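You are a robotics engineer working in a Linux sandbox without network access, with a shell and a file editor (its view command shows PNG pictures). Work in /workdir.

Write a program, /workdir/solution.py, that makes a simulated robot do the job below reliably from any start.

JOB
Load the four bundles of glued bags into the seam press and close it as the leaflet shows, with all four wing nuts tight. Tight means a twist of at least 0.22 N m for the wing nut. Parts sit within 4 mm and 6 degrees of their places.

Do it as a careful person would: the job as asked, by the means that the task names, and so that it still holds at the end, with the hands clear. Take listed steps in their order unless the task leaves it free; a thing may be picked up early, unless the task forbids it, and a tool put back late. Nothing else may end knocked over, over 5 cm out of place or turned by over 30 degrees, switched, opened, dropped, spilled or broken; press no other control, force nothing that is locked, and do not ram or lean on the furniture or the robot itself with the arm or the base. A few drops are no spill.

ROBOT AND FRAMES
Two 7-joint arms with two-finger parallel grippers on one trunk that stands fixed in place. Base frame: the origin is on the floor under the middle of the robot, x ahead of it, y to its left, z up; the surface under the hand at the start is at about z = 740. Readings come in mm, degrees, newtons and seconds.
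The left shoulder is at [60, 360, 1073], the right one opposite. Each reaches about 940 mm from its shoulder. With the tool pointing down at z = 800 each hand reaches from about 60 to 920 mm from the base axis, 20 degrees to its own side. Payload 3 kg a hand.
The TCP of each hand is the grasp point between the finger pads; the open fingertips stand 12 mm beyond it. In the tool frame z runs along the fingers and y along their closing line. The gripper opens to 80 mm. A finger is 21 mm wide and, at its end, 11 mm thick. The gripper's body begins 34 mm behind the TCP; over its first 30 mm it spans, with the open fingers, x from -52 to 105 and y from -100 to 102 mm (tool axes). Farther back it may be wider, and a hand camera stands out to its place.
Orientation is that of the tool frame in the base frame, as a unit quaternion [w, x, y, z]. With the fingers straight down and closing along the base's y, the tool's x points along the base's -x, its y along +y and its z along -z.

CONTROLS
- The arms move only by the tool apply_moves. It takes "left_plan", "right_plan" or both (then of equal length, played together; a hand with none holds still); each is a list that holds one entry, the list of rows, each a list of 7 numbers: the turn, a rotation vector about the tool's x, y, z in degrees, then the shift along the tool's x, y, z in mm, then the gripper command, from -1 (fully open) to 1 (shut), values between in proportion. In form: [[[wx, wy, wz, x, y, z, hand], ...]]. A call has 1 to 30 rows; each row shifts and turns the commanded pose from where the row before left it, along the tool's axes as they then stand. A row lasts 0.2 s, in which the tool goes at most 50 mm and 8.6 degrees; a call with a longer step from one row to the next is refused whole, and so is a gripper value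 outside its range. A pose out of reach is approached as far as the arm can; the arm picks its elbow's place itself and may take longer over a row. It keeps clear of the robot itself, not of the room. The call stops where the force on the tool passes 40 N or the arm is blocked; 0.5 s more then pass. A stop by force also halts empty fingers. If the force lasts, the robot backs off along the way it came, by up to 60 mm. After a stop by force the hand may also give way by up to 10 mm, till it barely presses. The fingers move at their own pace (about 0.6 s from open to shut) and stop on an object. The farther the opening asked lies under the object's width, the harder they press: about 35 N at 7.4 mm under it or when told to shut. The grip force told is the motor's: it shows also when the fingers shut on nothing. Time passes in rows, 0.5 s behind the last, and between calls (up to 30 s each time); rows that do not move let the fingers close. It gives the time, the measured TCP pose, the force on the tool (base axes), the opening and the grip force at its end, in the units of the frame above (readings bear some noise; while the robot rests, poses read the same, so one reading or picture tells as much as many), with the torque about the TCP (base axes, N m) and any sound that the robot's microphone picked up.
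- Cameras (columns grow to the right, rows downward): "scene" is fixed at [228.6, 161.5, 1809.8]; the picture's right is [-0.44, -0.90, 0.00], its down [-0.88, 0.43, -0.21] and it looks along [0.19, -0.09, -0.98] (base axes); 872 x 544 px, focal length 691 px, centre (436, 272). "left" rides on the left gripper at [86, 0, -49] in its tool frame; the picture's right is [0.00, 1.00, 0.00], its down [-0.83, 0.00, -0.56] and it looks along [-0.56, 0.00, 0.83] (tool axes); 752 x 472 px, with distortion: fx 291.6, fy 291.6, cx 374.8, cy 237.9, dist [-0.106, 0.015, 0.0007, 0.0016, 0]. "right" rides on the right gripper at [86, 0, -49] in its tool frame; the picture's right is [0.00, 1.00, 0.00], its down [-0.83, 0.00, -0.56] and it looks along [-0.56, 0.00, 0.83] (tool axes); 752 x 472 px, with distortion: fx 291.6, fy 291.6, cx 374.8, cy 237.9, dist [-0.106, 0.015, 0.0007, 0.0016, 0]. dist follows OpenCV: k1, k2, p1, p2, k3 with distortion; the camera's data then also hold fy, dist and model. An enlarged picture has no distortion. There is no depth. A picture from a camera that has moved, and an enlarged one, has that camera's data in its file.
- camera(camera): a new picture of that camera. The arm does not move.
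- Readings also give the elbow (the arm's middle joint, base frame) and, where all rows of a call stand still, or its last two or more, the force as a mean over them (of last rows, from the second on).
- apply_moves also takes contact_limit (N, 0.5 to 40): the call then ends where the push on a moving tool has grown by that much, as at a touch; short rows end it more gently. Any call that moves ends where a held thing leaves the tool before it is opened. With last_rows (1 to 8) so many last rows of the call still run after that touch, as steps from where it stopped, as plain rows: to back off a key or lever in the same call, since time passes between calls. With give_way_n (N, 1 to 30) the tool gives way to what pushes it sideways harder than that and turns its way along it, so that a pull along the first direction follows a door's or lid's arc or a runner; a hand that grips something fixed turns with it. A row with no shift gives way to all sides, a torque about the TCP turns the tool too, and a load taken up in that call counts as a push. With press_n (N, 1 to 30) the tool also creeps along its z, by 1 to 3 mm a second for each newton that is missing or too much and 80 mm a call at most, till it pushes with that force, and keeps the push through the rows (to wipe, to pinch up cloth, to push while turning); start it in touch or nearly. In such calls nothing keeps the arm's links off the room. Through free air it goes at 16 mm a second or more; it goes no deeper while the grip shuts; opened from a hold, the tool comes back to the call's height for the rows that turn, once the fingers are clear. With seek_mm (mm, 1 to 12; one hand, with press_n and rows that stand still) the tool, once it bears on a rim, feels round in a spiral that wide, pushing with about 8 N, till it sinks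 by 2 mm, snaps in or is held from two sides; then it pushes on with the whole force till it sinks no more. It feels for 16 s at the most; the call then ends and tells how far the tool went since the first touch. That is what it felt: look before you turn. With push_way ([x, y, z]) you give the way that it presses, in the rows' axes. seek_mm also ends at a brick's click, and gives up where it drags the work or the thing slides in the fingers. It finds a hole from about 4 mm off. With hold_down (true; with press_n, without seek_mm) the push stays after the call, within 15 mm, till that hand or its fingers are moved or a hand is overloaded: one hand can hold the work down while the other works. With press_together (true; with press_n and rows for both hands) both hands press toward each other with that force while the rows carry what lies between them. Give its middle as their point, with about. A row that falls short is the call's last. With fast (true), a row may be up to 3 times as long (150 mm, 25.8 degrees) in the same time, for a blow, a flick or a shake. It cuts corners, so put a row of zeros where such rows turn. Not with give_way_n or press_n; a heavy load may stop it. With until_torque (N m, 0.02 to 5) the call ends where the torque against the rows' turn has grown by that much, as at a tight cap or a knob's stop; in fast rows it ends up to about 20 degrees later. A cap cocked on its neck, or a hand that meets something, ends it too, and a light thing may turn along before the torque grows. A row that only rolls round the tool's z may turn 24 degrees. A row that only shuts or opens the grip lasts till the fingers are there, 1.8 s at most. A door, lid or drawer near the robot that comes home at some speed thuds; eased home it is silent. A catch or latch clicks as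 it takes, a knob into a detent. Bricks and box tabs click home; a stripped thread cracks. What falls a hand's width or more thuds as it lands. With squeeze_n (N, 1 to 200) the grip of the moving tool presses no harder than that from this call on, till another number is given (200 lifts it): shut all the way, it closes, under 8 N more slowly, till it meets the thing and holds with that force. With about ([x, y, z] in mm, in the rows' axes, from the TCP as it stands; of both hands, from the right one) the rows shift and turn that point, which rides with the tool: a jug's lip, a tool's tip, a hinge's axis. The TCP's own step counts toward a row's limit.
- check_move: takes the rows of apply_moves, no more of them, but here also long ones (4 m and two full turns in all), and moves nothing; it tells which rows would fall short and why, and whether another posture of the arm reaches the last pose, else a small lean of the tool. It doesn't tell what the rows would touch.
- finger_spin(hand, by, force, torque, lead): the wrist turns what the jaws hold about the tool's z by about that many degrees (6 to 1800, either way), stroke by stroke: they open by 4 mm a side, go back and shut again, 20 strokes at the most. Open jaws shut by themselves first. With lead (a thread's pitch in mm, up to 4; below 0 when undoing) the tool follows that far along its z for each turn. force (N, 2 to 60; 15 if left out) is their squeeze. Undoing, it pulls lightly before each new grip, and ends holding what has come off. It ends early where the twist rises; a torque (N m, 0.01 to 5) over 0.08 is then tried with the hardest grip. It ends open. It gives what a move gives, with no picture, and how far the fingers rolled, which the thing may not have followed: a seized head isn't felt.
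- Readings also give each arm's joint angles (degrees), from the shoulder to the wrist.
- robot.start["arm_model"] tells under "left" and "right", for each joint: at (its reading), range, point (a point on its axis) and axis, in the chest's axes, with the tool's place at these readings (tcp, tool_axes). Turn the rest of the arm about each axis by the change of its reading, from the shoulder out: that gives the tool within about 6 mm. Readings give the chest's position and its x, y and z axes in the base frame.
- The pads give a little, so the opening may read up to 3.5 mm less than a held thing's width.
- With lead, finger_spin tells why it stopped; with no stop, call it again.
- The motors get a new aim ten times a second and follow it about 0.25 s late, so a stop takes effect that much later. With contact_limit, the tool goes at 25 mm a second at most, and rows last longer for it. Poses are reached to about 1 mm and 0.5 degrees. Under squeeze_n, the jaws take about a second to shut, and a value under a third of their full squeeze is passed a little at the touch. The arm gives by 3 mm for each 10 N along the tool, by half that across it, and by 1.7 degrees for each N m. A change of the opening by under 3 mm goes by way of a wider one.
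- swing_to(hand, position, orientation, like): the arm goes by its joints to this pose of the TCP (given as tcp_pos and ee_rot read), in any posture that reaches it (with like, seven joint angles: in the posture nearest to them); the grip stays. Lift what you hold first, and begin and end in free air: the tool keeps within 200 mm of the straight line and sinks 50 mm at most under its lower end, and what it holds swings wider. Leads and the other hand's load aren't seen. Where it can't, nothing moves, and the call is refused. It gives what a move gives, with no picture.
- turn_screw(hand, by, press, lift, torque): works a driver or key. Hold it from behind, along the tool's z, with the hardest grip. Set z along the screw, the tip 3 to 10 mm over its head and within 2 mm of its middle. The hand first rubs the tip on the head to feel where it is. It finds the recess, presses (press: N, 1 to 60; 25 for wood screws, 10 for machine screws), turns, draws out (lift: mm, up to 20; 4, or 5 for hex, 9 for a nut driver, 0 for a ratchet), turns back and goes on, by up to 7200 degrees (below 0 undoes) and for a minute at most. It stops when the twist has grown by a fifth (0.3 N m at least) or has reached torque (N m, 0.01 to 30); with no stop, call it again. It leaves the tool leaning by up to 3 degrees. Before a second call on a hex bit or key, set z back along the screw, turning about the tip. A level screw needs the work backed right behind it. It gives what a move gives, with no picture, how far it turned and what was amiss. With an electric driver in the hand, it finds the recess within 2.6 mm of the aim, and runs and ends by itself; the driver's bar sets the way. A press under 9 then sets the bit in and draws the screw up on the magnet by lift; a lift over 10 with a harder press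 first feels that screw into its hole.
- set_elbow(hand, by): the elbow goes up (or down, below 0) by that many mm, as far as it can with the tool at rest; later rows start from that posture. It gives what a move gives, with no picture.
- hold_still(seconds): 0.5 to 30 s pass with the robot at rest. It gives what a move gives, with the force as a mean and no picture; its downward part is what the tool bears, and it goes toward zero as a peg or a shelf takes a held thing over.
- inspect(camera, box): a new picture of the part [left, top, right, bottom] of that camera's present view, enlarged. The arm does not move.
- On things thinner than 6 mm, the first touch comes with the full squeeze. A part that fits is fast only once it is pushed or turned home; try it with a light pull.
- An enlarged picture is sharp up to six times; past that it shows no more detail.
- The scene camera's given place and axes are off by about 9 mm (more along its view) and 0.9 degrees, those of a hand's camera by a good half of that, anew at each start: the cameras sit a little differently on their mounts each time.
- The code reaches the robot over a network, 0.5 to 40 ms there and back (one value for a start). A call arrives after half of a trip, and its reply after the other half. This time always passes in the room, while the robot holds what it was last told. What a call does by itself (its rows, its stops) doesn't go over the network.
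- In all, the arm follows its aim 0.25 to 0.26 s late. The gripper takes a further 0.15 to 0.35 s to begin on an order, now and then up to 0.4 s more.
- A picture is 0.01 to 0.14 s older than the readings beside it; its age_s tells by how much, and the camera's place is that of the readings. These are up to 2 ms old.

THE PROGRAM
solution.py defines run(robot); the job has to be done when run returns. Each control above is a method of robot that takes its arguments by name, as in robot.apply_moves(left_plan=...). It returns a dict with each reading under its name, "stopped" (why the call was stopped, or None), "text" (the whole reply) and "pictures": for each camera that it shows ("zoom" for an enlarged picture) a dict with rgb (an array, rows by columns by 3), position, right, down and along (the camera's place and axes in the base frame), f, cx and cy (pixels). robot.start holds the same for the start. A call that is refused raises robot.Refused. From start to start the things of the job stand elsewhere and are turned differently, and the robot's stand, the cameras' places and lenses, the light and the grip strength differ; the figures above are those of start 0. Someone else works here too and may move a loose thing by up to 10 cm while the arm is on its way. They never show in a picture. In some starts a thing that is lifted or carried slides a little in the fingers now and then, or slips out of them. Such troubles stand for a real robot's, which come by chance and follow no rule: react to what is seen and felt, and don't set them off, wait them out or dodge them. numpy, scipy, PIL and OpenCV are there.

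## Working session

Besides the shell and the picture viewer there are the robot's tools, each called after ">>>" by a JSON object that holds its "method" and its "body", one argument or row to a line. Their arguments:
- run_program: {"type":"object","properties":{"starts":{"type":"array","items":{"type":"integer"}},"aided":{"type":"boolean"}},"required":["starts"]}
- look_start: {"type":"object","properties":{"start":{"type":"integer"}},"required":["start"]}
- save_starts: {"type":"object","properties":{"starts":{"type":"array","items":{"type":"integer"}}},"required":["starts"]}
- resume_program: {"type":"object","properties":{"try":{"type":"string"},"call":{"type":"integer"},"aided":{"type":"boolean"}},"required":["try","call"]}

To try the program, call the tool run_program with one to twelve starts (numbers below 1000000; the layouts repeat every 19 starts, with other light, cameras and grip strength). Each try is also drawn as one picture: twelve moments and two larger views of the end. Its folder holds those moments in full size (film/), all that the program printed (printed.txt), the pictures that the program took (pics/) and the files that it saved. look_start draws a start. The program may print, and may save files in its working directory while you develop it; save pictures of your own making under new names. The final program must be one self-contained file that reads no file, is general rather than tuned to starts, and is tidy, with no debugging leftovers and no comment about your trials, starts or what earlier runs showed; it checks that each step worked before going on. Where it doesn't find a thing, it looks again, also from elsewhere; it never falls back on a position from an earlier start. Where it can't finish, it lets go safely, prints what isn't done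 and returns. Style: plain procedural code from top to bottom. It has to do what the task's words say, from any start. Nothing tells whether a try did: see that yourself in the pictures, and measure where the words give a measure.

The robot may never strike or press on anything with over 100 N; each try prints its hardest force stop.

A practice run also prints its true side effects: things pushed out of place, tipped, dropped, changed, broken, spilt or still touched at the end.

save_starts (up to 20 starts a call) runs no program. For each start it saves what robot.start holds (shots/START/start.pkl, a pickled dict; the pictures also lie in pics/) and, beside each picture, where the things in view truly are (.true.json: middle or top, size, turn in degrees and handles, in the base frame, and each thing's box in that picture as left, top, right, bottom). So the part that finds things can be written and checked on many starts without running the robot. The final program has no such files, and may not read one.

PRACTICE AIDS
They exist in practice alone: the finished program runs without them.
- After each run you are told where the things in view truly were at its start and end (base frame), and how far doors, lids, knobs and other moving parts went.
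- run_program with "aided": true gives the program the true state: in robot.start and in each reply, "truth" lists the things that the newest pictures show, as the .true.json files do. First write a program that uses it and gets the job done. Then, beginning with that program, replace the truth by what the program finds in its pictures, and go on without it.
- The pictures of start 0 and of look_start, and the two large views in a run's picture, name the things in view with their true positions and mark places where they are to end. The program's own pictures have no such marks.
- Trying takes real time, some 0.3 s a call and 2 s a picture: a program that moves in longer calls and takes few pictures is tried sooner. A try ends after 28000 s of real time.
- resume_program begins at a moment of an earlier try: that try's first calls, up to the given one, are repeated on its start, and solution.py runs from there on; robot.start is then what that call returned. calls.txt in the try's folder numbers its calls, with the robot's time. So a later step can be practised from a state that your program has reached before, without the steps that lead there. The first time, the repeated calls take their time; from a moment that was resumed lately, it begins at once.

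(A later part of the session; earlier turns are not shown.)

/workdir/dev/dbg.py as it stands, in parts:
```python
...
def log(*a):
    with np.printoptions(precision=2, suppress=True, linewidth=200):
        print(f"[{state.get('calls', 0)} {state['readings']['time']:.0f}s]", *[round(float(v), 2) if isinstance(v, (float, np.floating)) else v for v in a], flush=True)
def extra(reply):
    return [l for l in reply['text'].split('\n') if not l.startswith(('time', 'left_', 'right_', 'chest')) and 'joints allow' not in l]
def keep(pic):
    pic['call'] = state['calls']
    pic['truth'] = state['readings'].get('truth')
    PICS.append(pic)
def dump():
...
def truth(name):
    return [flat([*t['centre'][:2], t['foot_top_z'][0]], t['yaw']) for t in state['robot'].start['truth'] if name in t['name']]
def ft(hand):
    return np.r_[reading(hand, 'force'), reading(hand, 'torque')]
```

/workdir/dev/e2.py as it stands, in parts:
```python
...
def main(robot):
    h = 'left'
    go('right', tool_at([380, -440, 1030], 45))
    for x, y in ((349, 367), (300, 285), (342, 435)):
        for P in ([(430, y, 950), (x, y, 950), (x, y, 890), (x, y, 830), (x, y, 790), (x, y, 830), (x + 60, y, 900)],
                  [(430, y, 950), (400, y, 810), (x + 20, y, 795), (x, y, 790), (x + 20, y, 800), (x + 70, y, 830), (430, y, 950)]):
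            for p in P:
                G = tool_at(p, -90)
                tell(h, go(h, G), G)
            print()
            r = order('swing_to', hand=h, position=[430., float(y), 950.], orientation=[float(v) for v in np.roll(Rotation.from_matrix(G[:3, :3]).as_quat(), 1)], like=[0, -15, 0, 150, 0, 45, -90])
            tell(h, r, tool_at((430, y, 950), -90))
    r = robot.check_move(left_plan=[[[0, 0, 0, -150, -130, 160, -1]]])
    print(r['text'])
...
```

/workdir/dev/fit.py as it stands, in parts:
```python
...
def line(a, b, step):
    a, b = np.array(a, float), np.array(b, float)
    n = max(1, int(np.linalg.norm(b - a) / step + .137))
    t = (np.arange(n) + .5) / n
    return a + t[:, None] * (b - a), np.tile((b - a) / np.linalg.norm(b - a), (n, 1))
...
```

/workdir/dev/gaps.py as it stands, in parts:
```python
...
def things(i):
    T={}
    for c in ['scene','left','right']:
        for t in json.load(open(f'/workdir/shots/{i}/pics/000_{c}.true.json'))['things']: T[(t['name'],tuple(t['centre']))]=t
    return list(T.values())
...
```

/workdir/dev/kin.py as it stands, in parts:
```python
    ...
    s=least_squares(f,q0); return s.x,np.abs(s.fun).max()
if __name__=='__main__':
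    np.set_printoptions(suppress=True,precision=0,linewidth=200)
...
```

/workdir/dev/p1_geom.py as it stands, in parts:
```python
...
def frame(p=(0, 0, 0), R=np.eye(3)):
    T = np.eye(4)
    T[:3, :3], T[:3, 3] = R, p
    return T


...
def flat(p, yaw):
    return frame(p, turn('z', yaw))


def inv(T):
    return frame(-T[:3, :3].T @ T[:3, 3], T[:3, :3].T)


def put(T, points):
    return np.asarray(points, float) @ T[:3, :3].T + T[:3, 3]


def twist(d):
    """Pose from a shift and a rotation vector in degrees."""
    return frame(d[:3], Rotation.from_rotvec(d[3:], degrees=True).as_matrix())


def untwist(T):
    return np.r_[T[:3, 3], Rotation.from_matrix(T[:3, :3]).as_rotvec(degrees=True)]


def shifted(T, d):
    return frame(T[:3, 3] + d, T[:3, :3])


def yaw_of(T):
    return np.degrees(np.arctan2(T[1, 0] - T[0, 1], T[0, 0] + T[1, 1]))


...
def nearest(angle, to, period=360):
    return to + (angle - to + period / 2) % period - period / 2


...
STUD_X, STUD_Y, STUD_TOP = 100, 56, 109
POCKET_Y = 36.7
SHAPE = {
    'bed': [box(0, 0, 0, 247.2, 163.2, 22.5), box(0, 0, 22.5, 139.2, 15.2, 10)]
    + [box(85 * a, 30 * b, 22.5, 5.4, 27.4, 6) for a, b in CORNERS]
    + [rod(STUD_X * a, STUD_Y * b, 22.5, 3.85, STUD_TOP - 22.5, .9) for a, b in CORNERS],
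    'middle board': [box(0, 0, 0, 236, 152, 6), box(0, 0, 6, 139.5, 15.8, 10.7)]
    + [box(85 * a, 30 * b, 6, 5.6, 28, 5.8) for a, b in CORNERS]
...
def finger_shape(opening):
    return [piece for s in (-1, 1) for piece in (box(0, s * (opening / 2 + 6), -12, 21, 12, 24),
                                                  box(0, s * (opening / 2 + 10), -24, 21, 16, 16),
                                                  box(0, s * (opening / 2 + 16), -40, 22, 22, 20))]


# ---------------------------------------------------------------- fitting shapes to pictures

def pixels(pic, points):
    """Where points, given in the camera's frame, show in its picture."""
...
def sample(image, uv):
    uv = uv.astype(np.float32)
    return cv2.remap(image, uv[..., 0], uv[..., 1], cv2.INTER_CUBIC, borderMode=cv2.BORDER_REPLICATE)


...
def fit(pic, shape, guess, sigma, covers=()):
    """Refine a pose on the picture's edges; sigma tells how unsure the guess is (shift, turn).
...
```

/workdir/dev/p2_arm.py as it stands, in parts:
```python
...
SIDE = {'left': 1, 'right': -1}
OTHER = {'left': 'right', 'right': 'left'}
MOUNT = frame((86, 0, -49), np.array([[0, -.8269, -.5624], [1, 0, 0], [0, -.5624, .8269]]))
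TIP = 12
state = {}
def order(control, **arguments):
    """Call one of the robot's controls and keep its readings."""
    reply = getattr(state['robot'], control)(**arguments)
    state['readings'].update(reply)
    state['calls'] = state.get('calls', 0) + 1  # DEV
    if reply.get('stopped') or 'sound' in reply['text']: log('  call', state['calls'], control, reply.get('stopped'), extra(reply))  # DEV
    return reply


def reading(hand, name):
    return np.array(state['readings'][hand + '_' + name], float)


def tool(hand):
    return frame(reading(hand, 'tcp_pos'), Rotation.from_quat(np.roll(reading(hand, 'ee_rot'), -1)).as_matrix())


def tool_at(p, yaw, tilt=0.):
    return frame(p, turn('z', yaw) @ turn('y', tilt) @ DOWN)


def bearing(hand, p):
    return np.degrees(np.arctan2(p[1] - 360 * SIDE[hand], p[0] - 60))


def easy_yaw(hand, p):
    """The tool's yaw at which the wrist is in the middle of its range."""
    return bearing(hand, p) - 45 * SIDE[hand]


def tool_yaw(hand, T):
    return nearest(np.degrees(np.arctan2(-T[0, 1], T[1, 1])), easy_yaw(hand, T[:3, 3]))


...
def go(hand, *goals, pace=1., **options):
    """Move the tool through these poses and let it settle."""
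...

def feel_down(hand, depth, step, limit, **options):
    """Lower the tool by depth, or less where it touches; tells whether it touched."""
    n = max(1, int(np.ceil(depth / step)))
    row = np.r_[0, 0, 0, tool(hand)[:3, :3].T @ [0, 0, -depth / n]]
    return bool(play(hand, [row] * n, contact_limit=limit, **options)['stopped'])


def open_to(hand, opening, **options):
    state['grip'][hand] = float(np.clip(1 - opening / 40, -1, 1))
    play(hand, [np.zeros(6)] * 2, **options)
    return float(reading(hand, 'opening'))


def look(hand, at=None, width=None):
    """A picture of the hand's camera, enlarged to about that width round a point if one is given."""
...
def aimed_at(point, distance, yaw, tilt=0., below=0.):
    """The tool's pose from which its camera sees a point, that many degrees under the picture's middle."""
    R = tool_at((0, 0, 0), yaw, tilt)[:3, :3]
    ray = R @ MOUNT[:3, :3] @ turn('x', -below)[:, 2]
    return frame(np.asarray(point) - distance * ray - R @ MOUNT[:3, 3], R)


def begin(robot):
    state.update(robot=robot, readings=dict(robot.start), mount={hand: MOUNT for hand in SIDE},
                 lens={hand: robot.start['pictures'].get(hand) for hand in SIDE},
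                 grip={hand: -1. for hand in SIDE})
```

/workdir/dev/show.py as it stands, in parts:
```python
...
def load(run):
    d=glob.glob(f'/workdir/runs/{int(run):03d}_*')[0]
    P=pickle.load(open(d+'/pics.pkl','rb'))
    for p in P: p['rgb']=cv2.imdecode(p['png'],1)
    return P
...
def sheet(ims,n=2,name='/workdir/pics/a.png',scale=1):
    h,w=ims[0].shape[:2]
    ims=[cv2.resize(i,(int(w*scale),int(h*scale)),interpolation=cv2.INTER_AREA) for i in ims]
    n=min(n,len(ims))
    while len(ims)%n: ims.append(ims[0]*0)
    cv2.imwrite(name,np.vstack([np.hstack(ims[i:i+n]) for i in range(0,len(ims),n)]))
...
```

```bash
cd /workdir; cut -c1-330 runs/007_start0/printed.txt | sed 's/  */ /g'
```

```text
[2 8s] [430. 367. 950.] err [ 1.4 -2. 0. -0.08 -0.08 -0.16] [ 2.8 -19.9 -4.5 159.9 -2.3 40. -89.6] [ 29.6 369.7 1399. ] []
[3 10s] [349. 367. 950.] err [-1. 2. 1.6 -0.08 -0.08 -0.16] [ 2. -36.9 -4.3 172.8 -3.6 44.1 -88.8] [ -66.5 370.1 1375.8] []
[4 12s] [349. 367. 890.] err [ 0. -1.7 -1.7 0.08 0.08 0.49] [ 32.5 -31.6 -46.1 173.8 -39.8 36.4 -65.4] [ -4.8 473.3 1373.2] []
[5 13s] [349. 367. 830.] err [-0.8 1.1 -3.3 0.24 0.08 -0.16] [ 42.4 -10.2 -54.6 173.5 -34.1 15.1 -68.4] [ 98.7 415.1 1391.3] []
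[6 14s] [349. 367. 790.] err [ -0.5 -0.2 -22.1 0.24 0.08 -0.16] [ 62.6 -3.2 -71.4 173.8 -23.4 8. -75.3] [ 130. 388.4 1388.9] ["left hand out of reach, approached as far as the arm can: row 1 (row 1: the arm would meet the robot's body; short by 25.0 mm and 0.0 degrees)"]
[7 16s] [349. 367. 830.] err [ 3. 1.7 -2. -0.24 -0.08 -0.16] [ 51.1 -12.2 -66.6 172.8 -43.2 16.3 -62.9] [ 97.2 433.1 1389.9] []
[8 17s] [409. 367. 900.] err [-0.7 -2. 2. -0.16 -0.16 0.32] [ 50.4 -24.7 -59.7 163.3 -37.7 35.8 -65.1] [ 56.8 477.9 1377.6] []

[9 19s] [430. 367. 950.] err [ 1. 0.3 0.6 0.08 -0.08 0. ] [ 7.7 -19.7 -9.5 159.5 -4.8 40. -87.5] [ 31.3 375.3 1397.6] []
[10 20s] [430. 367. 950.] err [-0.6 -1.2 -0.3 -0.08 -0.08 0. ] [ 7.8 -19.9 -9.4 159.6 -4.8 40.1 -87.4] [ 33.7 378. 1402.1] []
[11 23s] [400. 367. 810.] err [-0.2 1.3 -2.5 -0.16 0.32 0. ] [ 10. 4.1 -10.2 166. 2.4 9.9 -92.5] [ 163.6 358.4 1381.4] []
[12 24s] [369. 367. 795.] err [-0.7 0.8 2.4 0.08 -0.08 -0.16] [ 6.8 6.3 -4.9 170.2 10.5 3.7 -98.5] [ 177.2 353.4 1377.9] []
[13 25s] [349. 367. 790.] err [-2.3 0.2 -1.6 0.08 -0.08 -0.08] [ 4.5 5.3 -2.1 173.2 12.4 1.6 -99.9] [ 172.6 352.2 1378.7] []
[14 26s] [369. 367. 800.] err [ 1.6 -0.6 0.3 0.16 -0.16 -0.08] [ 7.9 4.3 -7.1 170.8 8. 5. -97.2] [ 166.1 357.5 1380.3] []
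[15 28s] [419. 367. 830.] err [ 1.3 -1.7 0. -0. 0.32 0.32] [ 9.6 1.6 -10.7 163.6 -0.1 14.6 -91.4] [ 150. 363.2 1388.1] []
[16 30s] [430. 367. 950.] err [ 0.3 2.2 1. -0.08 -0.08 0. ] [ 8.2 -19.5 -10.3 159.3 -5.2 39.9 -87.4] [ 34.1 377.7 1399.1] []

[17 30s] [430. 367. 950.] err [ 0.7 -0.6 0.5 -0.08 -0.08 0. ] [ 6. -19.6 -7.7 159.5 -3.9 40. -88.2] [ 32.3 373.4 1398.3] []
[18 32s] [430. 285. 950.] err [-0.7 -0.6 -0.4 -0.08 -0.08 0. ] [ 12.2 -18.3 -0.6 158.3 -0.2 40. -78.2] [ 39.9 363.8 1400.4] []
[19 39s] call 19 apply_moves stopped in row 5 (left hand): the arm was blocked (forearm on something outside); the commanded pose is now the measured one ['the left forearm leant on something, up to 198 N', 'hardest press of base, trunk or arm so far: 192 N', 'stops so far: 1', 'stopped in row 5 (left hand): the arm was blocke
[19 39s] [300. 285. 950.] err [ 6.9 24.7 11.2 0.16 1.62 0.32] [ 46.4 -46.3 -40.2 173.6 -38. 52.6 -48.4] [ -28.6 530.5 1336.5] ['the left forearm leant on something, up to 198 N', 'hardest press of base, trunk or arm so far: 192 N', 'stops so far: 1', 'stopped in row 5 (left hand): the arm was blocked (forearm on somethi
[20 42s] call 20 apply_moves stopped in row 2 (left hand): the arm was blocked (forearm on something outside); the commanded pose is now the measured one ["left hand out of reach, approached as far as the arm can: row 2 (row 2: the arm would meet the robot's body; short by 9.0 mm and 0.0 degrees)", 'the left forearm leant on s
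[20 42s] [300. 285. 890.] err [ 5.6 24.7 -48. 0.24 1.7 0.16] [ 46.7 -46.3 -40.9 173.7 -38.8 52.6 -47.9] [ -25.4 530.5 1337.9] ["left hand out of reach, approached as far as the arm can: row 2 (row 2: the arm would meet the robot's body; short by 9.0 mm and 0.0 degrees)", 'the left forearm leant on something, up to
[21 43s] call 21 apply_moves stopped in row 2 (left hand): the arm was blocked (forearm on something outside); the commanded pose is now the measured one ["left hand out of reach, approached as far as the arm can: row 2 (row 2: the arm would meet the robot's body; short by 16.0 mm and 0.0 degrees)", 'the left forearm leant on 
[21 43s] [300. 285. 830.] err [ 7.4 26.3 -109.2 0.41 1.86 0. ] [ 46.9 -46.3 -41.1 173.5 -39. 52.8 -47.6] [ -26.9 534.8 1337.7] ["left hand out of reach, approached as far as the arm can: row 2 (row 2: the arm would meet the robot's body; short by 16.0 mm and 0.0 degrees)", 'the left forearm leant on something
[22 44s] call 22 apply_moves stopped in row 2 (left hand): the arm was blocked (forearm on something outside); the commanded pose is now the measured one ["left hand out of reach, approached as far as the arm can: row 2 (row 2: the arm would meet the robot's body; short by 21.0 mm and 0.0 degrees)", 'the left forearm leant on 
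[22 44s] [300. 285. 790.] err [ 7.9 23.7 -143.2 0.73 2.19 -0.16] [ 48.9 -47. -44.3 173.7 -42. 53.6 -45.8] [ -22.4 541.8 1332.3] ["left hand out of reach, approached as far as the arm can: row 2 (row 2: the arm would meet the robot's body; short by 21.0 mm and 0.0 degrees)", 'the left forearm leant on something
[23 46s] call 23 apply_moves stopped in row 1 (left hand): the arm was blocked (forearm on something outside); the commanded pose is now the measured one ['the left forearm leant on something, up to 49 N', 'hardest press of base, trunk or arm so far: 192 N', 'stops so far: 5', 'stopped in row 1 (left hand): the arm was blocked
[23 46s] [300. 285. 830.] err [ 8.4 23.1 -101.5 0.73 2.19 -0.16] [ 48.8 -47. -44.3 173.9 -42.1 53.5 -45.8] [ -27.3 544.5 1331.4] ['the left forearm leant on something, up to 49 N', 'hardest press of base, trunk or arm so far: 192 N', 'stops so far: 5', 'stopped in row 1 (left hand): the arm was blocked (forearm
[24 46s] call 24 apply_moves stopped in row 2 (left hand): the arm was blocked (forearm on something outside); the commanded pose is now the measured one ['the left forearm leant on something, up to 45 N', 'hardest press of base, trunk or arm so far: 192 N', 'stops so far: 6', 'stopped in row 2 (left hand): the arm was blocked
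[24 46s] [360. 285. 900.] err [ 8.7 -36.7 -31.1 0.73 2.19 -0.16] [ 48.8 -46.8 -44.4 173.8 -42.1 53.3 -45.7] [ -22.4 537.5 1330.7] ['the left forearm leant on something, up to 45 N', 'hardest press of base, trunk or arm so far: 192 N', 'stops so far: 6', 'stopped in row 2 (left hand): the arm was blocked (forearm on so

[25 48s] [430. 285. 950.] err [ 0.2 -0.9 -0.5 0.08 -0.08 0. ] [ 7.3 -18.1 4.4 158.1 2.2 40. -80.2] [ 37.8 357.5 1398.2] ['the left forearm leant on something, up to 30 N', 'hardest press of base, trunk or arm so far: 192 N', 'stops so far: 6']
[26 50s] [430. 285. 950.] err [ 0.1 0.6 1.4 -0.08 -0.08 0. ] [ 7.3 -18. 4.3 158.2 2.2 39.8 -80.1] [ 37.8 357.5 1398.2] ['hardest press of base, trunk or arm so far: 192 N', 'stops so far: 6']
[27 52s] [400. 285. 810.] err [-2. 2.1 0.9 -0.08 -0.08 0. ] [ 7.3 5.5 4.4 164.2 -2. 10.4 -76.2] [ 169.5 339.2 1378.1] ['hardest press of base, trunk or arm so far: 192 N', 'stops so far: 6']
[28 56s] [320. 285. 795.] err [ 2.1 -0.5 -3.6 -0.08 -0.08 0. ] [ 110.3 18.6 -72.5 169.8 76.5 18.3 -126.9] [ 92.9 216.1 1365.9] ['hardest press of base, trunk or arm so far: 192 N', 'stops so far: 6']
[29 57s] [300. 285. 790.] err [ 2. -1.6 -1. 0.41 0.24 0. ] [ 108.4 18.1 -66.2 171. 83.5 16.6 -130. ] [ 91.5 213.5 1361.6] ['hardest press of base, trunk or arm so far: 192 N', 'stops so far: 6']
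[30 58s] [320. 285. 800.] err [-0.7 1.5 2.5 -0.16 -0. -0.08] [ 108.8 18.1 -70.5 169.4 76. 17.3 -126.1] [ 92.8 219. 1368.2] ['hardest press of base, trunk or arm so far: 192 N', 'stops so far: 6']
[31 60s] [370. 285. 830.] err [-1.4 -1.8 0. -0.16 -0. -0.08] [ 118.5 22.4 -88.3 165.7 60.4 25.8 -117.4] [ 75.6 211.9 1365.1] ['hardest press of base, trunk or arm so far: 192 N', 'stops so far: 6']
[32 62s] [430. 285. 950.] err [-1.8 -1.4 -1.3 -0.16 -0. -0.08] [ 129.8 39.5 -114.2 155.1 46. 53.6 -111.8] [ 5.9 177.8 1336.2] ['hardest press of base, trunk or arm so far: 192 N', 'stops so far: 6']

[33 66s] [430. 285. 950.] err [ 1.2 -0.2 0.1 -0.08 0.08 0.24] [ 5.8 -18.3 6.1 158.3 2.9 39.8 -80.8] [ 37.6 353.4 1399.1] ['hardest press of base, trunk or arm so far: 192 N', 'stops so far: 6']
[34 68s] [430. 435. 950.] err [ 0.9 -0.9 -0.3 -0.16 -0. -0.16] [ -4.1 -18.4 -7.8 158.3 -3.8 39.9 -98.5] [ 36.2 371.7 1399.8] ['hardest press of base, trunk or arm so far: 192 N', 'stops so far: 6']
[35 70s] [342. 435. 950.] err [-1.1 1.3 -1.2 0.32 -0.32 -0.32] [ -7.6 -36.8 -8.9 172.3 -7.4 44.8 -99.3] [ -62.7 354. 1375.9] ['hardest press of base, trunk or arm so far: 192 N', 'stops so far: 6']
[36 72s] [342. 435. 890.] err [ 0.7 -0.4 1.5 0.08 0.24 0.32] [ 14.8 -27.7 -40.3 173.6 -34.1 32.9 -82.8] [ -13.1 433.7 1380.7] ['hardest press of base, trunk or arm so far: 192 N', 'stops so far: 6']
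[37 73s] [342. 435. 830.] err [-0.6 0.5 -0.7 -0.08 0.08 -0.16] [ 26.8 -9. -51.7 173.8 -31.1 13.5 -84.1] [ 88.3 415.2 1392. ] ['hardest press of base, trunk or arm so far: 192 N', 'stops so far: 6']
[38 75s] [342. 435. 790.] err [ 0.6 -0.1 -20.2 0.24 -0.08 -0.16] [ 57.7 -1.8 -77.3 173.7 -14.2 7. -95.3] [ 130.4 393.4 1390.4] ['left hand out of reach, approached as far as the arm can: row 1 (row 1: joint 4 at its end (1 is at the shoulder); short by 20.0 mm and 0.0 degrees)', 'hardest press of base, trunk or arm
[39 76s] [342. 435. 830.] err [-1. -1.4 0. -0.16 0.16 0.16] [ 36.8 -11.3 -64.6 173. -41.8 15.6 -76.8] [ 82.1 436.7 1391.8] ['hardest press of base, trunk or arm so far: 192 N', 'stops so far: 6']
[40 78s] [402. 435. 900.] err [ 0.5 0.8 -2.6 -0.16 0.16 0.16] [ 38.3 -24.8 -58.3 162.9 -37.1 36.5 -76.5] [ 32.3 475.9 1379.3] ['hardest press of base, trunk or arm so far: 192 N', 'stops so far: 6']

[41 80s] [430. 435. 950.] err [ 1.8 0.5 -2. 0.08 0.08 -0.16] [ -4.5 -18.2 -7.5 158.2 -3.9 40. -98.4] [ 38.4 370.1 1396.1] ['hardest press of base, trunk or arm so far: 192 N', 'stops so far: 6']
[42 81s] [430. 435. 950.] err [-1.5 0. 2.8 -0.08 0.24 -0.16] [ -4.3 -18.1 -7.5 158.4 -3.9 39.6 -98.3] [ 40.1 370.3 1399.3] ['hardest press of base, trunk or arm so far: 192 N', 'stops so far: 6']
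[43 83s] [400. 435. 810.] err [-0.7 -1.7 -0.9 0. -0.16 0.24] [ -3.1 5. -8.2 164.7 4.7 10.4 -106.2] [ 172.5 380.4 1379.3] ['hardest press of base, trunk or arm so far: 192 N', 'stops so far: 6']
[44 84s] [362. 435. 795.] err [-1.9 -0.9 0.4 0. -0.16 0.24] [ -6. 5.9 -5.2 170. 9.4 4.2 -110.7] [ 172. 377.1 1375.9] ['hardest press of base, trunk or arm so far: 192 N', 'stops so far: 6']
[45 86s] [342. 435. 790.] err [ 0.4 1.8 -0.3 0.08 -0.24 -0.32] [ -9.4 5.8 -1.8 172.8 12.1 1.5 -113. ] [ 173. 380.7 1376.3] ['hardest press of base, trunk or arm so far: 192 N', 'stops so far: 6']
[46 87s] [362. 435. 800.] err [-0.8 0. -0.3 -0.16 0.32 0.32] [ -3.2 4.4 -8.9 170.6 5.4 4.8 -107.7] [ 164.6 376.1 1383.1] ['hardest press of base, trunk or arm so far: 192 N', 'stops so far: 6']
[47 88s] [412. 435. 830.] err [ 0.4 -0.4 1.1 0. -0.16 -0.16] [ -1.4 2. -10.3 162.9 1.7 15.2 -103.1] [ 151. 376.1 1387.3] ['hardest press of base, trunk or arm so far: 192 N', 'stops so far: 6']
[48 90s] [430. 435. 950.] err [ 3.9 1.2 0.1 0. -0.16 -0.32] [ -2.5 -17.9 -10. 157.8 -4.6 39.9 -98.2] [ 41.2 372.9 1398.1] ['hardest press of base, trunk or arm so far: 192 N', 'stops so far: 6']

[49 91s] [430. 435. 950.] err [ 1.2 -0.4 -0.4 0. -0.16 -0.16] [ -4.4 -18.3 -7.5 158.2 -3.6 40.1 -98.6] [ 38.4 368.9 1400.5] ['hardest press of base, trunk or arm so far: 192 N', 'stops so far: 6']
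every row is in reach
real 50.697465658187866
```

```bash
cd /workdir/dev; cat > an5.py <<'EOF'
import json,pickle,numpy as np,cv2
from p1_geom import *
def things(i):
    T={}
    for c in ['scene','left','right']:
        for t in json.load(open(f'/workdir/shots/{i}/pics/000_{c}.true.json'))['things']: T[(t['name'],tuple(t['centre']))]=t
    return list(T.values())
if __name__=='__main__':
  for i in range(19):
    for t in things(i):
        x,y=t['centre'][:2];L,R=np.hypot(x-60,y-360),np.hypot(x-60,y+360)
        if not(310<L<770 or 310<R<770) or ('bundle' in t['name'] and R<310): print(i,t['name'],x,y,round(L),round(R))
  ims=[]
  X,Y=np.meshgrid(np.arange(1150,100,-3.),np.arange(800,-800,-3.),indexing='ij')
  P=np.c_[X.ravel(),Y.ravel(),740+0*X.ravel()]
  for i in range(19):
    s=pickle.load(open(f'/workdir/shots/{i}/start.pkl','rb'))
    out=np.zeros(X.shape+(3,),np.uint8)
    for c in ('scene','right','left'):
        p=s['pictures'][c];C=frame(p['position'],np.array([p['right'],p['down'],p['along']]).T)
        Q=put(inv(C),P);uv=pixels(p,Q).reshape(X.shape+(2,))
        ok=(uv>0).all(2)&(uv<np.array(p['rgb'].shape[1::-1])).all(2)&(Q[:,2].reshape(X.shape)>50)
        if c=='left': ok&=Y>300
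        if c=='right': ok&=(Y<100)&(X>650)
        out[ok]=sample(p['rgb'],uv)[ok]
    for y in range(-600,800,200): cv2.line(out,((800-y)//3,0),((800-y)//3,400),(255,0,0) if y else (0,0,255),1)
    for x in range(200,1200,200): cv2.line(out,(0,(1150-x)//3),(600,(1150-x)//3),(255,0,0),1)
    cv2.putText(out,str(i),(5,20),0,.7,(255,0,255),2)
    ims.append(out[:,:,::-1].copy())
  from show import sheet
  sheet(ims,4,scale=.85)
EOF
python3 an5.py
```

```text
0 glued sleeve bundle 327.0 -224.0 642 300
0 thin middle board 352.0 367.0 292 783
1 glued sleeve bundle 315.0 -221.0 634 290
1 thin middle board 342.0 435.0 292 844
2 glued sleeve bundle 284.0 -248.0 648 250
3 glued sleeve bundle 312.0 -281.0 689 264
4 glued sleeve bundle 304.0 -358.0 758 244
5 glued sleeve bundle 286.0 -385.0 779 227
5 glued sleeve bundle 363.0 -311.0 736 307
6 glued sleeve bundle 312.0 -284.0 692 263
7 glued sleeve bundle 300.0 -286.0 689 251
8 glued sleeve bundle 316.0 -251.0 662 278
9 glued sleeve bundle 307.0 -375.0 775 247
10 glued sleeve bundle 323.0 -263.0 676 280
13 glued sleeve bundle 321.0 -297.0 707 268
14 glued sleeve bundle 313.0 -238.0 649 281
15 glued sleeve bundle 336.0 -234.0 655 303
15 thin middle board 361.0 378.0 302 797
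16 glued sleeve bundle 332.0 -309.0 722 277
17 glued sleeve bundle 258.0 -321.0 709 202
17 glued sleeve bundle 344.0 -336.0 752 285
18 glued sleeve bundle 324.0 -269.0 682 279
```

View /workdir/pics/a.png

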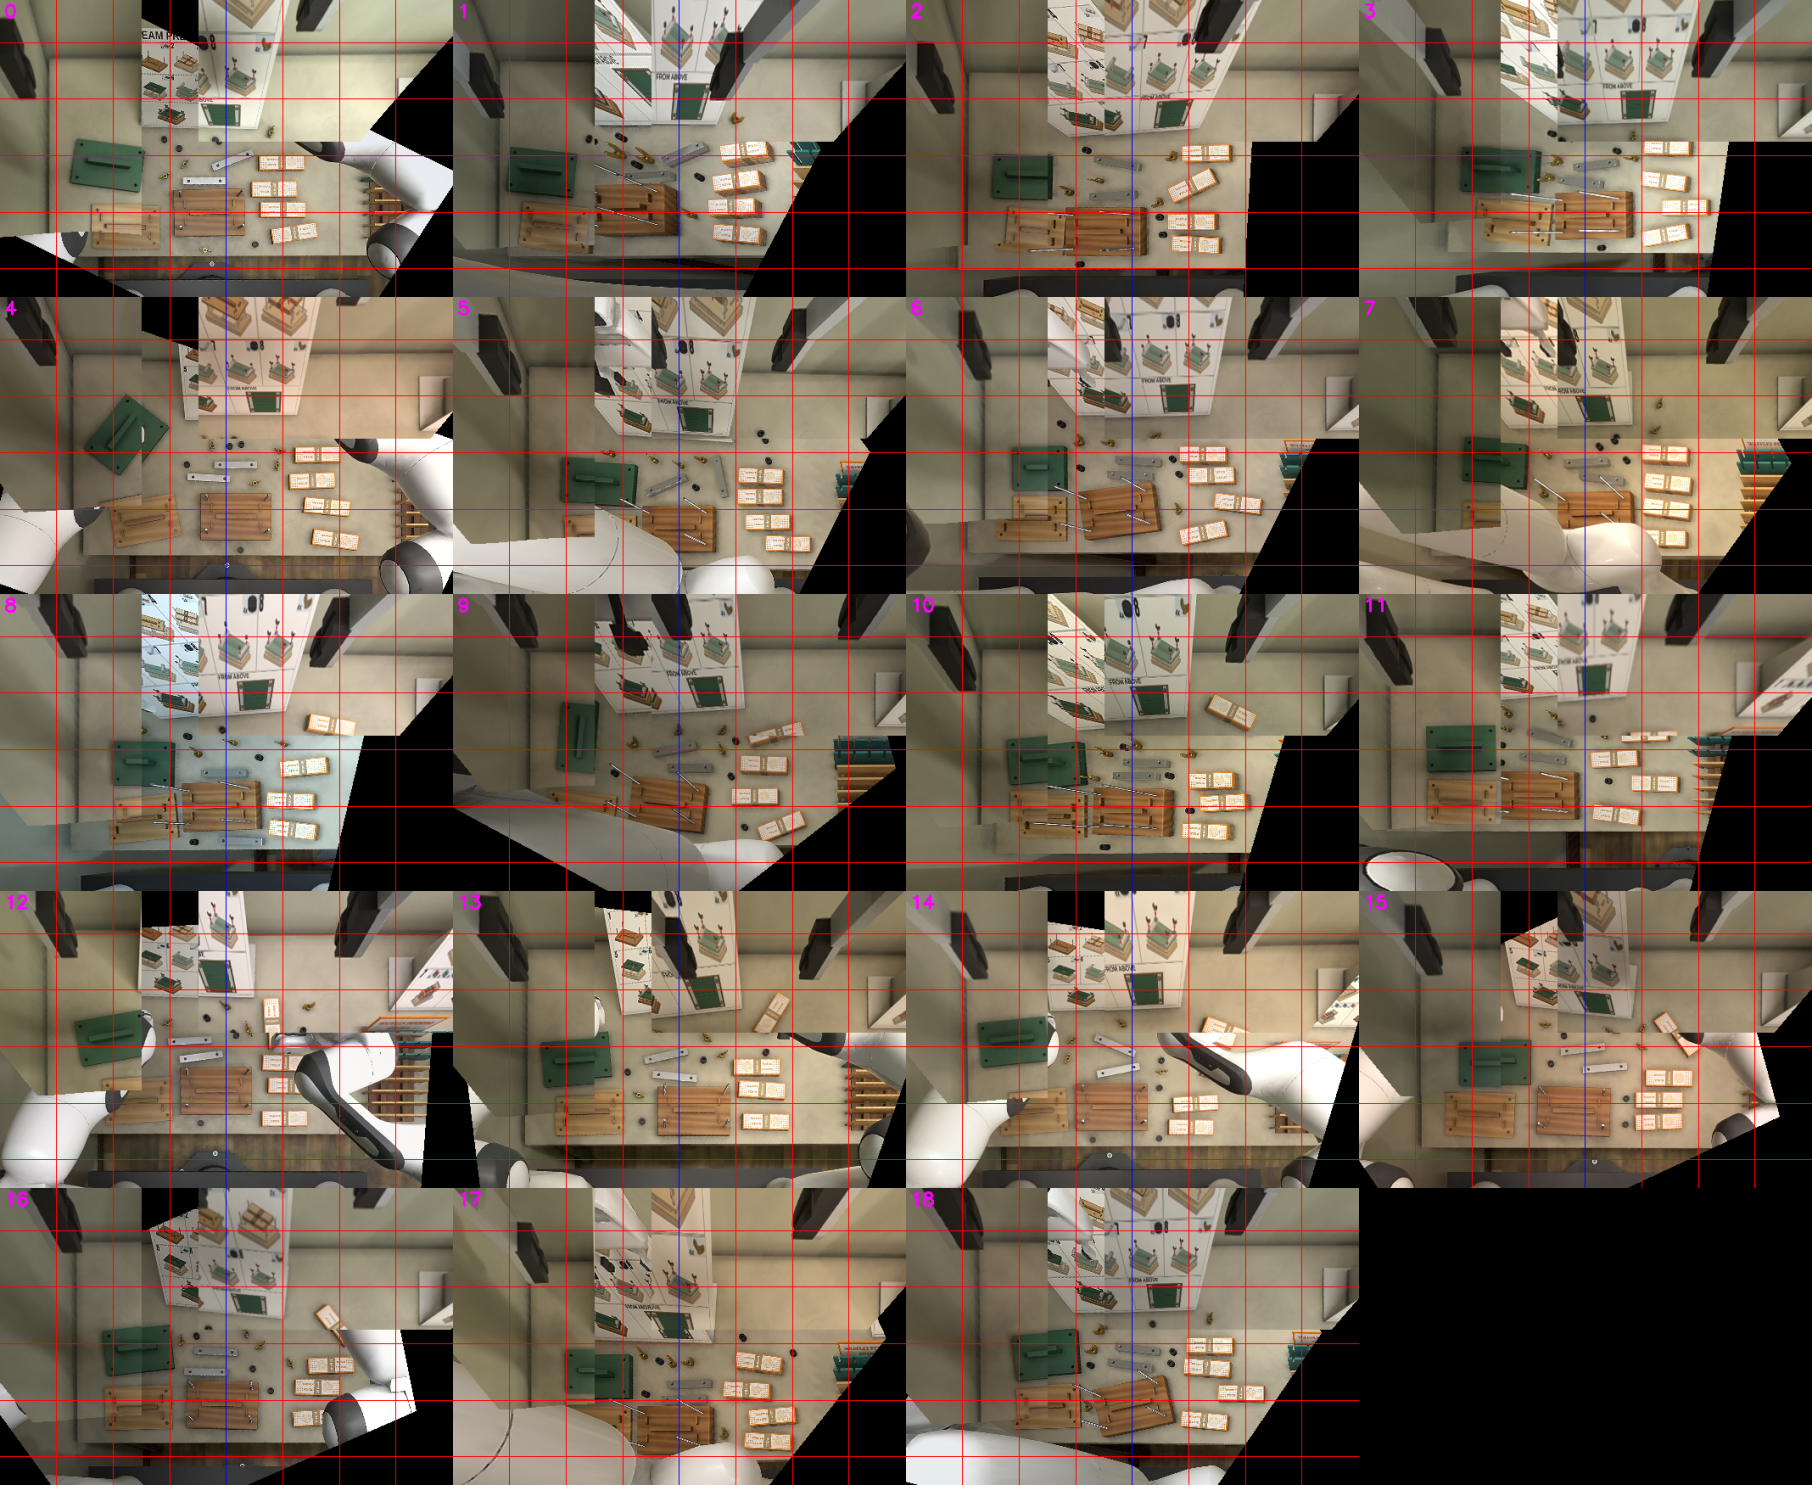

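```bash
cd /workdir/dev; python3 - <<'EOF'
s=open('p2_arm.py').read()
s=s.replace('''def feel_down(''','''def swing(hand, goal):
    """Move by the joints to a pose in free air, ending with the elbow straight up."""
    p = goal[:3, 3] - 207 * goal[:3, 2]
    out, up = radius(hand, p) - 88, p[2] - 1073
    d = np.clip(np.hypot(out, up), 210, 715)
    shoulder = 75.4 - np.degrees(np.arctan2(up, out) + np.arccos((327 ** 2 + d * d - 393 ** 2) / (654 * d)))
    elbow = 206.7 - np.degrees(np.arccos((327 ** 2 + 393 ** 2 - d * d) / (654 * 393)))
    like = [-SIDE[hand] * bearing(hand, p), shoulder, 0, elbow, 0, 180 - shoulder - elbow,
            SIDE[hand] * (tool_yaw(hand, goal) - bearing(hand, p))]
    order('swing_to', hand=hand, position=goal[:3, 3].tolist(), like=[float(q) for q in like],
          orientation=np.roll(Rotation.from_matrix(goal[:3, :3]).as_quat(), 1).tolist())
    order('hold_still', seconds=.5)


def feel_down(''')
s=s.replace('''def easy_yaw(''','''def radius(hand, p):
    return np.hypot(p[1] - 360 * SIDE[hand], p[0] - 60)


def easy_yaw(''')
s=s.replace("""    if reply.get('stopped') or 'sound' in reply['text']: log('  call', state['calls'], control, reply.get('stopped'), extra(reply))  # DEV""",
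"""    note_call(control, reply)  # DEV""")
open('p2_arm.py','w').write(s)
s=open('dbg.py').read()
s=s.replace("def keep(pic):","""def note_call(control, reply):
    e = [l.replace("; the commanded pose now lies on the row's line, as far along as the tool got", '').replace('the force on the tool changed by as much as was asked', 'touch') for l in extra(reply) if not l.startswith(('stops so far', 'hardest press', 'taken')) and 'times; it has' not in l]
    if e: log('    *', control, e)
    if 'left_elbow' in reply:
        y = reply['left_elbow'][1]
        if y > max(410, state.get('elbow_y', 0)) + 3:
            state['elbow_y'] = y; log('    ! left elbow', reading('left', 'elbow'), reading('left', 'joint angles'))
def keep(pic):""")
open('dbg.py','w').write(s)
EOF
cat > e3.py <<'EOF'
def calibrate(hand, bed):
    views = []
    centre = put(bed, [0, 0, 45])
    for yaw, tilt in ((0, 30), (-20, 0), (-85, 0), (-150, 0), (-75, 25)):
        swing(hand, aimed_at(centre, 330, yaw * SIDE[hand], tilt, -6))
        pic = look(hand, centre, 400)
        T, q = fit(pic, SHAPE['bed'], bed, [7, 7, 5, .7, .7, 1.5])
        log('cal', hand, untwist(T), q, reading(hand, 'joint angles'))
        views.append((pic['tool'], inv(pic['camera']) @ T))
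    def miss(x):
        B = flat(x[6:9], x[9])
        out = [untwist(inv(G) @ B @ inv(C) @ inv(MOUNT @ twist(x[:6]))) / [.5, .5, .5, .1, .1, .1] for G, C in views]
        return np.r_[np.ravel(out), x[:3] / 4, x[3:6] / .5, (x[8] - 740) / 1.]
    s = least_squares(miss, np.r_[np.zeros(6), bed[:3, 3], yaw_of(bed)], loss='soft_l1', f_scale=2)
    log('mount', s.x, 'rms', np.sqrt((s.fun ** 2).mean()))
    state['mount'][hand] = MOUNT @ twist(s.x[:6])
    return flat(s.x[6:9], s.x[9])

def rise(hand, z=950):
    if tool(hand)[2, 3] < z - 5:
        go(hand, shifted(tool(hand), [0, 0, z - tool(hand)[2, 3]]))
def park(hand):
    G = tool_at([560, 340 * SIDE[hand], 1230], -45 * SIDE[hand])
    if np.linalg.norm(tool(hand)[:3, 3] - G[:3, 3]) > 20:
        rise(hand)
        swing(hand, G)

def pick(hand, name, W, yaw, tipz, opening, width):
    park(OTHER[hand])
    G = tool_at(put(W, [0, 0, tipz + TIP]), yaw)
    rel = inv(W) @ G
    rise(hand)
    swing(hand, shifted(G, [0, 0, 190 - tipz]))
    go(hand, shifted(G, [0, 0, 130 if width > 100 else 50]))
    pic = look(hand, None if width > 200 else put(W, [0, 0, 10]), width * 2)
    W2, q = fit(pic, SHAPE[name], W, [2, 2, 1, .2, .2, 1.5])
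    log('pick', name, untwist(inv(W) @ W2), q)
    G = flat(W2[:3, 3], yaw_of(W2)) @ rel
    G[2, 3] = 740 + tipz + TIP
    open_to(hand, opening)
    go(hand, shifted(G, [0, 0, 20]))
    log('touch', feel_down(hand, 20, 2, 4), tool(hand)[:3, 3] - G[:3, 3])
    held = inv(tool(hand)) @ flat(W2[:3, 3], yaw_of(W2))
    o = open_to(hand, 0)
    log('opening', o, ft(hand), reading(hand, 'gripper_force'))
    assert o > 5
    go(hand, shifted(tool(hand), [0, 0, 900 - 752]), pace=.6)
    log('lifted', reading(hand, 'opening'), ft(hand))
    return held

def in_hand(hand, name, held, width=None):
    pic = look(hand, None if width is None else put(tool(hand) @ held, [0, 0, 5]), width)
    W, q = fit(pic, SHAPE[name], pic['tool'] @ held, [1.5, 1.5, 1.5, 1, 1, 1])
    new = inv(pic['tool']) @ W
    log('in hand', name, untwist(inv(held) @ new), q, new[:3, 3])
    return new

def bundle(h, W, bed, side, z):
    yaw = nearest(yaw_of(W), -90 * SIDE[h], 180)
    held = pick(h, 'bundle', W, yaw, 11, 61, 160)
    in_hand(h, 'bundle', held)
    held = inv(tool_at([0, 0, 0], 0)) @ flat([0, 0, -23], 0)
    goal = flat(put(bed, [0, POCKET_Y * side, z]), nearest(yaw_of(bed), -90 * SIDE[h], 180)) @ inv(held)
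    go(h, shifted(goal, [0, 0, 130]))
    go(h, shifted(goal, [0, 0, 14]), pace=.5)
    log('touch', feel_down(h, 18, 1, 4), tool(h)[:3, 3] - goal[:3, 3], ft(h))
    open_to(h, 61)
    go(h, shifted(goal, [0, 0, 130]), pace=.6)

def board(h, name, W, bed, z, tipz):
    yaw = nearest(yaw_of(W), -90 * SIDE[h], 180)
    W = flat(W[:3, 3], yaw)
    held = pick(h, name, W, yaw, tipz, 40, 300)
    held = in_hand(h, name, held)
    goal = flat(put(bed, [0, 0, STUD_TOP]), nearest(yaw_of(bed), -90 * SIDE[h], 180)) @ inv(held)
    go(h, shifted(goal, [0, 0, 40]), pace=.6)
    go(h, shifted(goal, [0, 0, 8]))
    held = in_hand(h, name, held)
    o = OTHER[h]
    swing(o, aimed_at(put(bed, [0, 0, 80]), 400, 90 * SIDE[h], -15, -8))
    pic = look(o, put(bed, [0, 0, 80]), 380)
    B, q = fit(pic, SHAPE['bed'], bed, [2, 2, 2, .3, .3, .5], [(SHAPE[name], tool(h) @ held)])
    P, q2 = fit(pic, SHAPE[name], tool(h) @ held, [2, 2, 2, .7, .7, .7], [(finger_shape(16), tool(h))])
    log('observer', untwist(inv(bed) @ B), q, untwist(inv(B) @ P), q2)
    log('touch', feel_down(h, 20, 1, 4), tool(h)[:3, 3] - goal[:3, 3], ft(h))
    look(o, put(bed, [0, 0, 80]), 380)
    log('touch', feel_down(h, STUD_TOP - z - 8, 2, 5, give_way_n=2), tool(h)[:3, 3] - goal[:3, 3], ft(h))
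    look(o, put(bed, [0, 0, 80]), 380)
    open_to(h, 22)
    go(h, shifted(goal, [0, 0, 80]))

def bar(h, W, bed, end):
    yaw = nearest(yaw_of(W) + 90, -90 * SIDE[h], 180)
    W = flat(W[:3, 3], yaw)
    held = pick(h, 'clamp bar', W, yaw, 2.5, 31, 160)
    held = in_hand(h, 'clamp bar', held)
    goal = flat(put(bed, [STUD_X * end, 0, STUD_TOP]), nearest(yaw_of(bed) + 90, 0, 180)) @ inv(held)
    go(h, shifted(goal, [0, 0, 40]), pace=.6)
    look(h)
    go(h, shifted(goal, [0, 25, 8]))
    look(h)
    go(h, shifted(goal, [0, 0, 8]))
    held = in_hand(h, 'clamp bar', held)
    log('touch', feel_down(h, 40, 1, 4), tool(h)[:3, 3] - goal[:3, 3], ft(h))
    look(h)
    open_to(h, 32)
    go(h, shifted(goal, [0, 0, 80]))

def washer(h, W, bed, c):
    held = pick(h, 'washer', flat(W[:3, 3], 0), 0, 2, 30, 40)
    held = in_hand(h, 'washer', held, 60)
    goal = tool_at(put(bed, [STUD_X * c[0], STUD_Y * c[1], STUD_TOP + held[2, 3]]), 0)
    goal = shifted(goal, -goal[:3, :3] @ [held[0, 3], held[1, 3], 0])
    go(h, shifted(goal, [0, 0, 40]), pace=.6)
    look(h)
    go(h, shifted(goal, [0, 0, 8]))
    look(h)
    held = in_hand(h, 'washer', held, 70)
    log('touch', feel_down(h, 28, 1, 4), tool(h)[:3, 3] - goal[:3, 3], ft(h))
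    in_hand(h, 'washer', held, 70)
    open_to(h, 32)
    go(h, shifted(goal, [0, 0, 80]))

def main(robot):
    bed0 = truth('bed')[0]
    park('right')
    bedL = calibrate('left', bed0)
    park('left')
    bedR = calibrate('right', bed0)
    B = truth('bundle')
    bundle('left', B[0], bedL, 1, 22)
    bundle('right', B[1], bedR, -1, 22)
    board('right', 'middle board', truth('middle')[0], bedR, 40, 7.5)
    bundle('right', B[2], bedR, 1, 46)
    bundle('right', B[3], bedR, -1, 46)
    board('left', 'top board', truth('green')[0], bedL, 64, 14)
    bar('left', truth('clamp')[0], bedL, -1)
    bar('right', truth('clamp')[1], bedR, 1)
    Ws = truth('washer')
    washer('left', Ws[1], bedL, (-1, -1))
    washer('left', Ws[3], bedL, (-1, 1))
    washer('right', Ws[0], bedR, (1, 1))
    washer('right', Ws[2], bedR, (1, -1))
    rise('right')

def run(robot):
    begin(robot)
    try:
        main(robot)
    finally:
        dump()
EOF
cat p1_geom.py dbg.py p2_arm.py e3.py > ../solution.py
```

```text
(no output)
```

>>> {"method": "run_program", "body": {
  "starts": [0],
  "aided": true
}}

```text
start 0: the program crashed; ended at 253 s after 160 calls; force stops 1, the hardest at 45 N; side effects: sp top is still touched; picture: runs/008_start0/film.png
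truly, at the start (base frame, mm): press bed middle [400.0, 74.0, 794.0], turned -89.0 degrees; glued sleeve bundle middle [327.0, -224.0, 749.0], turned 99.0 degrees; glued sleeve bundle middle [410.0, -185.0, 749.0], turned -90.0 degrees; thin middle board middle [352.0, 367.0, 748.0], turned -91.0 degrees; glued sleeve bundle middle [482.0, -154.0, 749.0], turned -90.0 degrees; glued sleeve bundle middle [576.0, -181.0, 749.0], turned -90.0 degrees; green top board middle [562.0, 428.0, 756.0], turned -98.0 degrees; clamp bar middle [513.0, 90.0, 746.0], turned 0.0 degrees; clamp bar middle [586.0, -10.0, 746.0], turned 21.0 degrees; thick washer middle [655.0, 36.0, 744.0], turned -62.0 degrees; thick washer middle [630.0, 179.0, 744.0], turned -171.0 degrees; thick washer middle [289.0, -89.0, 744.0], turned -67.0 degrees; thick washer middle [662.0, 231.0, 744.0], turned 87.0 degrees; wing nut middle [531.0, 228.0, 751.0], turned 117.0 degrees; wing nut middle [572.0, 157.0, 751.0], turned 147.0 degrees; wing nut middle [269.0, 88.0, 751.0], turned 80.0 degrees
truly, at the end (base frame, mm): press bed middle [400.0, 74.0, 794.0], turned -89.0 degrees; thin middle board middle [398.0, 73.0, 793.0], turned -89.0 degrees; green top board middle [400.0, 73.0, 828.0], turned -89.0 degrees; clamp bar middle [513.0, 90.0, 746.0], turned 0.0 degrees; clamp bar middle [586.0, -10.0, 746.0], turned 21.0 degrees; thick washer middle [655.0, 36.0, 744.0], turned -62.0 degrees; thick washer middle [630.0, 179.0, 744.0], turned -171.0 degrees; thick washer middle [289.0, -89.0, 744.0], turned -67.0 degrees; thick washer middle [662.0, 231.0, 744.0], turned 87.0 degrees; wing nut middle [572.0, 157.0, 751.0], turned 147.0 degrees; wing nut middle [269.0, 88.0, 751.0], turned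 80.0 degrees; wing nut middle [679.0, -152.0, 751.0], turned 163.0 degrees; press leaflet middle [796.0, 100.0, 873.0], turned -92.0 degrees
.01 22.55]
[107 172s]     * apply_moves ['stopped in row 8 (right hand): touch']
[107 172s] touch True [-1.73  3.59  6.79] [ 0.2   0.2   0.1  -0.04 -0.04 -0.02]
[114 181s] pick bundle [ 0.25 -0.15 -0.18 -0.    0.03  0.14] 0.98
[117 186s] touch False [ 1.15  2.35 -0.9 ]
[118 188s] opening 54.0 [-0.4   0.5  -0.3  -0.03  0.01  0.04] 34.6
[119 191s] lifted 54.0 [-0.3   0.4  -0.5   0.01 -0.05  0.03]
[120 191s] in hand bundle [-0.63  1.14 -0.18  0.15 -0.12 -0.03] 0.97 [ 1.72  0.08 22.46]
[123 199s]     * apply_moves ['stopped in row 11 (right hand): touch']
[123 199s] touch True [-1.14 -0.24  5.69] [-0.4   1.8   1.7  -0.19 -0.04  0.02]
[132 211s] pick top board [ 0.03 -0.89  1.01  0.04  0.07 -0.13] 0.89
[135 218s] touch False [-1.32 -1.49 -1.1 ]
[136 219s] opening 15.8 [-1.2  -1.2   2.4   0.27 -0.05  0.15] 34.4
[137 221s] lifted 15.8 [ 1.    0.3  -2.5  -0.04 -0.02  0.02]
[138 221s] in hand top board [ 0.04 -1.06  0.89 -0.27 -0.13 -0.57] 0.92 [ 1.69  0.09 22.99]
[141 227s] in hand top board [ 0.95  0.04 -0.09  0.02  0.07  0.05] 0.94 [ 0.74  0.13 23.08]
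[144 230s] observer [0.68 0.4  0.61 0.06 0.   0.05] 0.47 [  1.57   1.27 116.58  -0.06  -0.24   0.24] 0.65
[145 235s] touch False [ 0.45  0.96 -9.51] [-0.1   0.1  -2.9  -0.01 -0.03 -0.01]
[147 238s]     * apply_moves ['stopped in row 15 (left hand): touch']
[147 238s] touch True [  0.95   0.26 -35.01] [ 0.   -0.8  -2.2  -0.05  0.01  0.01]
[156 248s] pick clamp bar [ 0.69  0.05 -0.2   0.    0.   -0.19] 0.99
[158 251s]     * apply_moves ['stopped in row 6 (left hand): the force on the tool passed its limit at 45 N (the readings are from after the stop); the commanded pose is now the measured one']
[159 252s]     * apply_moves ['stopped in row 2 (left hand): touch']
[159 252s] touch True [ 2.95 -1.31 43.6 ]
[160 253s] opening 0.0 [-0.4  -0.6   1.4   0.    0.07  0.  ] 27.2
real 174.72350215911865
Traceback (most recent call last):
  File "solution.py", line 599, in run
    main(robot)
    ~~~~^^^^^^^
  File "solution.py", line 587, in main
    bar('left', truth('clamp')[0], bedL, -1)
    ~~~^^^^^^^^^^^^^^^^^^^^^^^^^^^^^^^^^^^^^
  File "solution.py", line 545, in bar
    held = pick(h, 'clamp bar', W, yaw, 2.5, 31, 160)
  File "solution.py", line 496, in pick
    assert o > 5
           ^^^^^
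AssertionError
```

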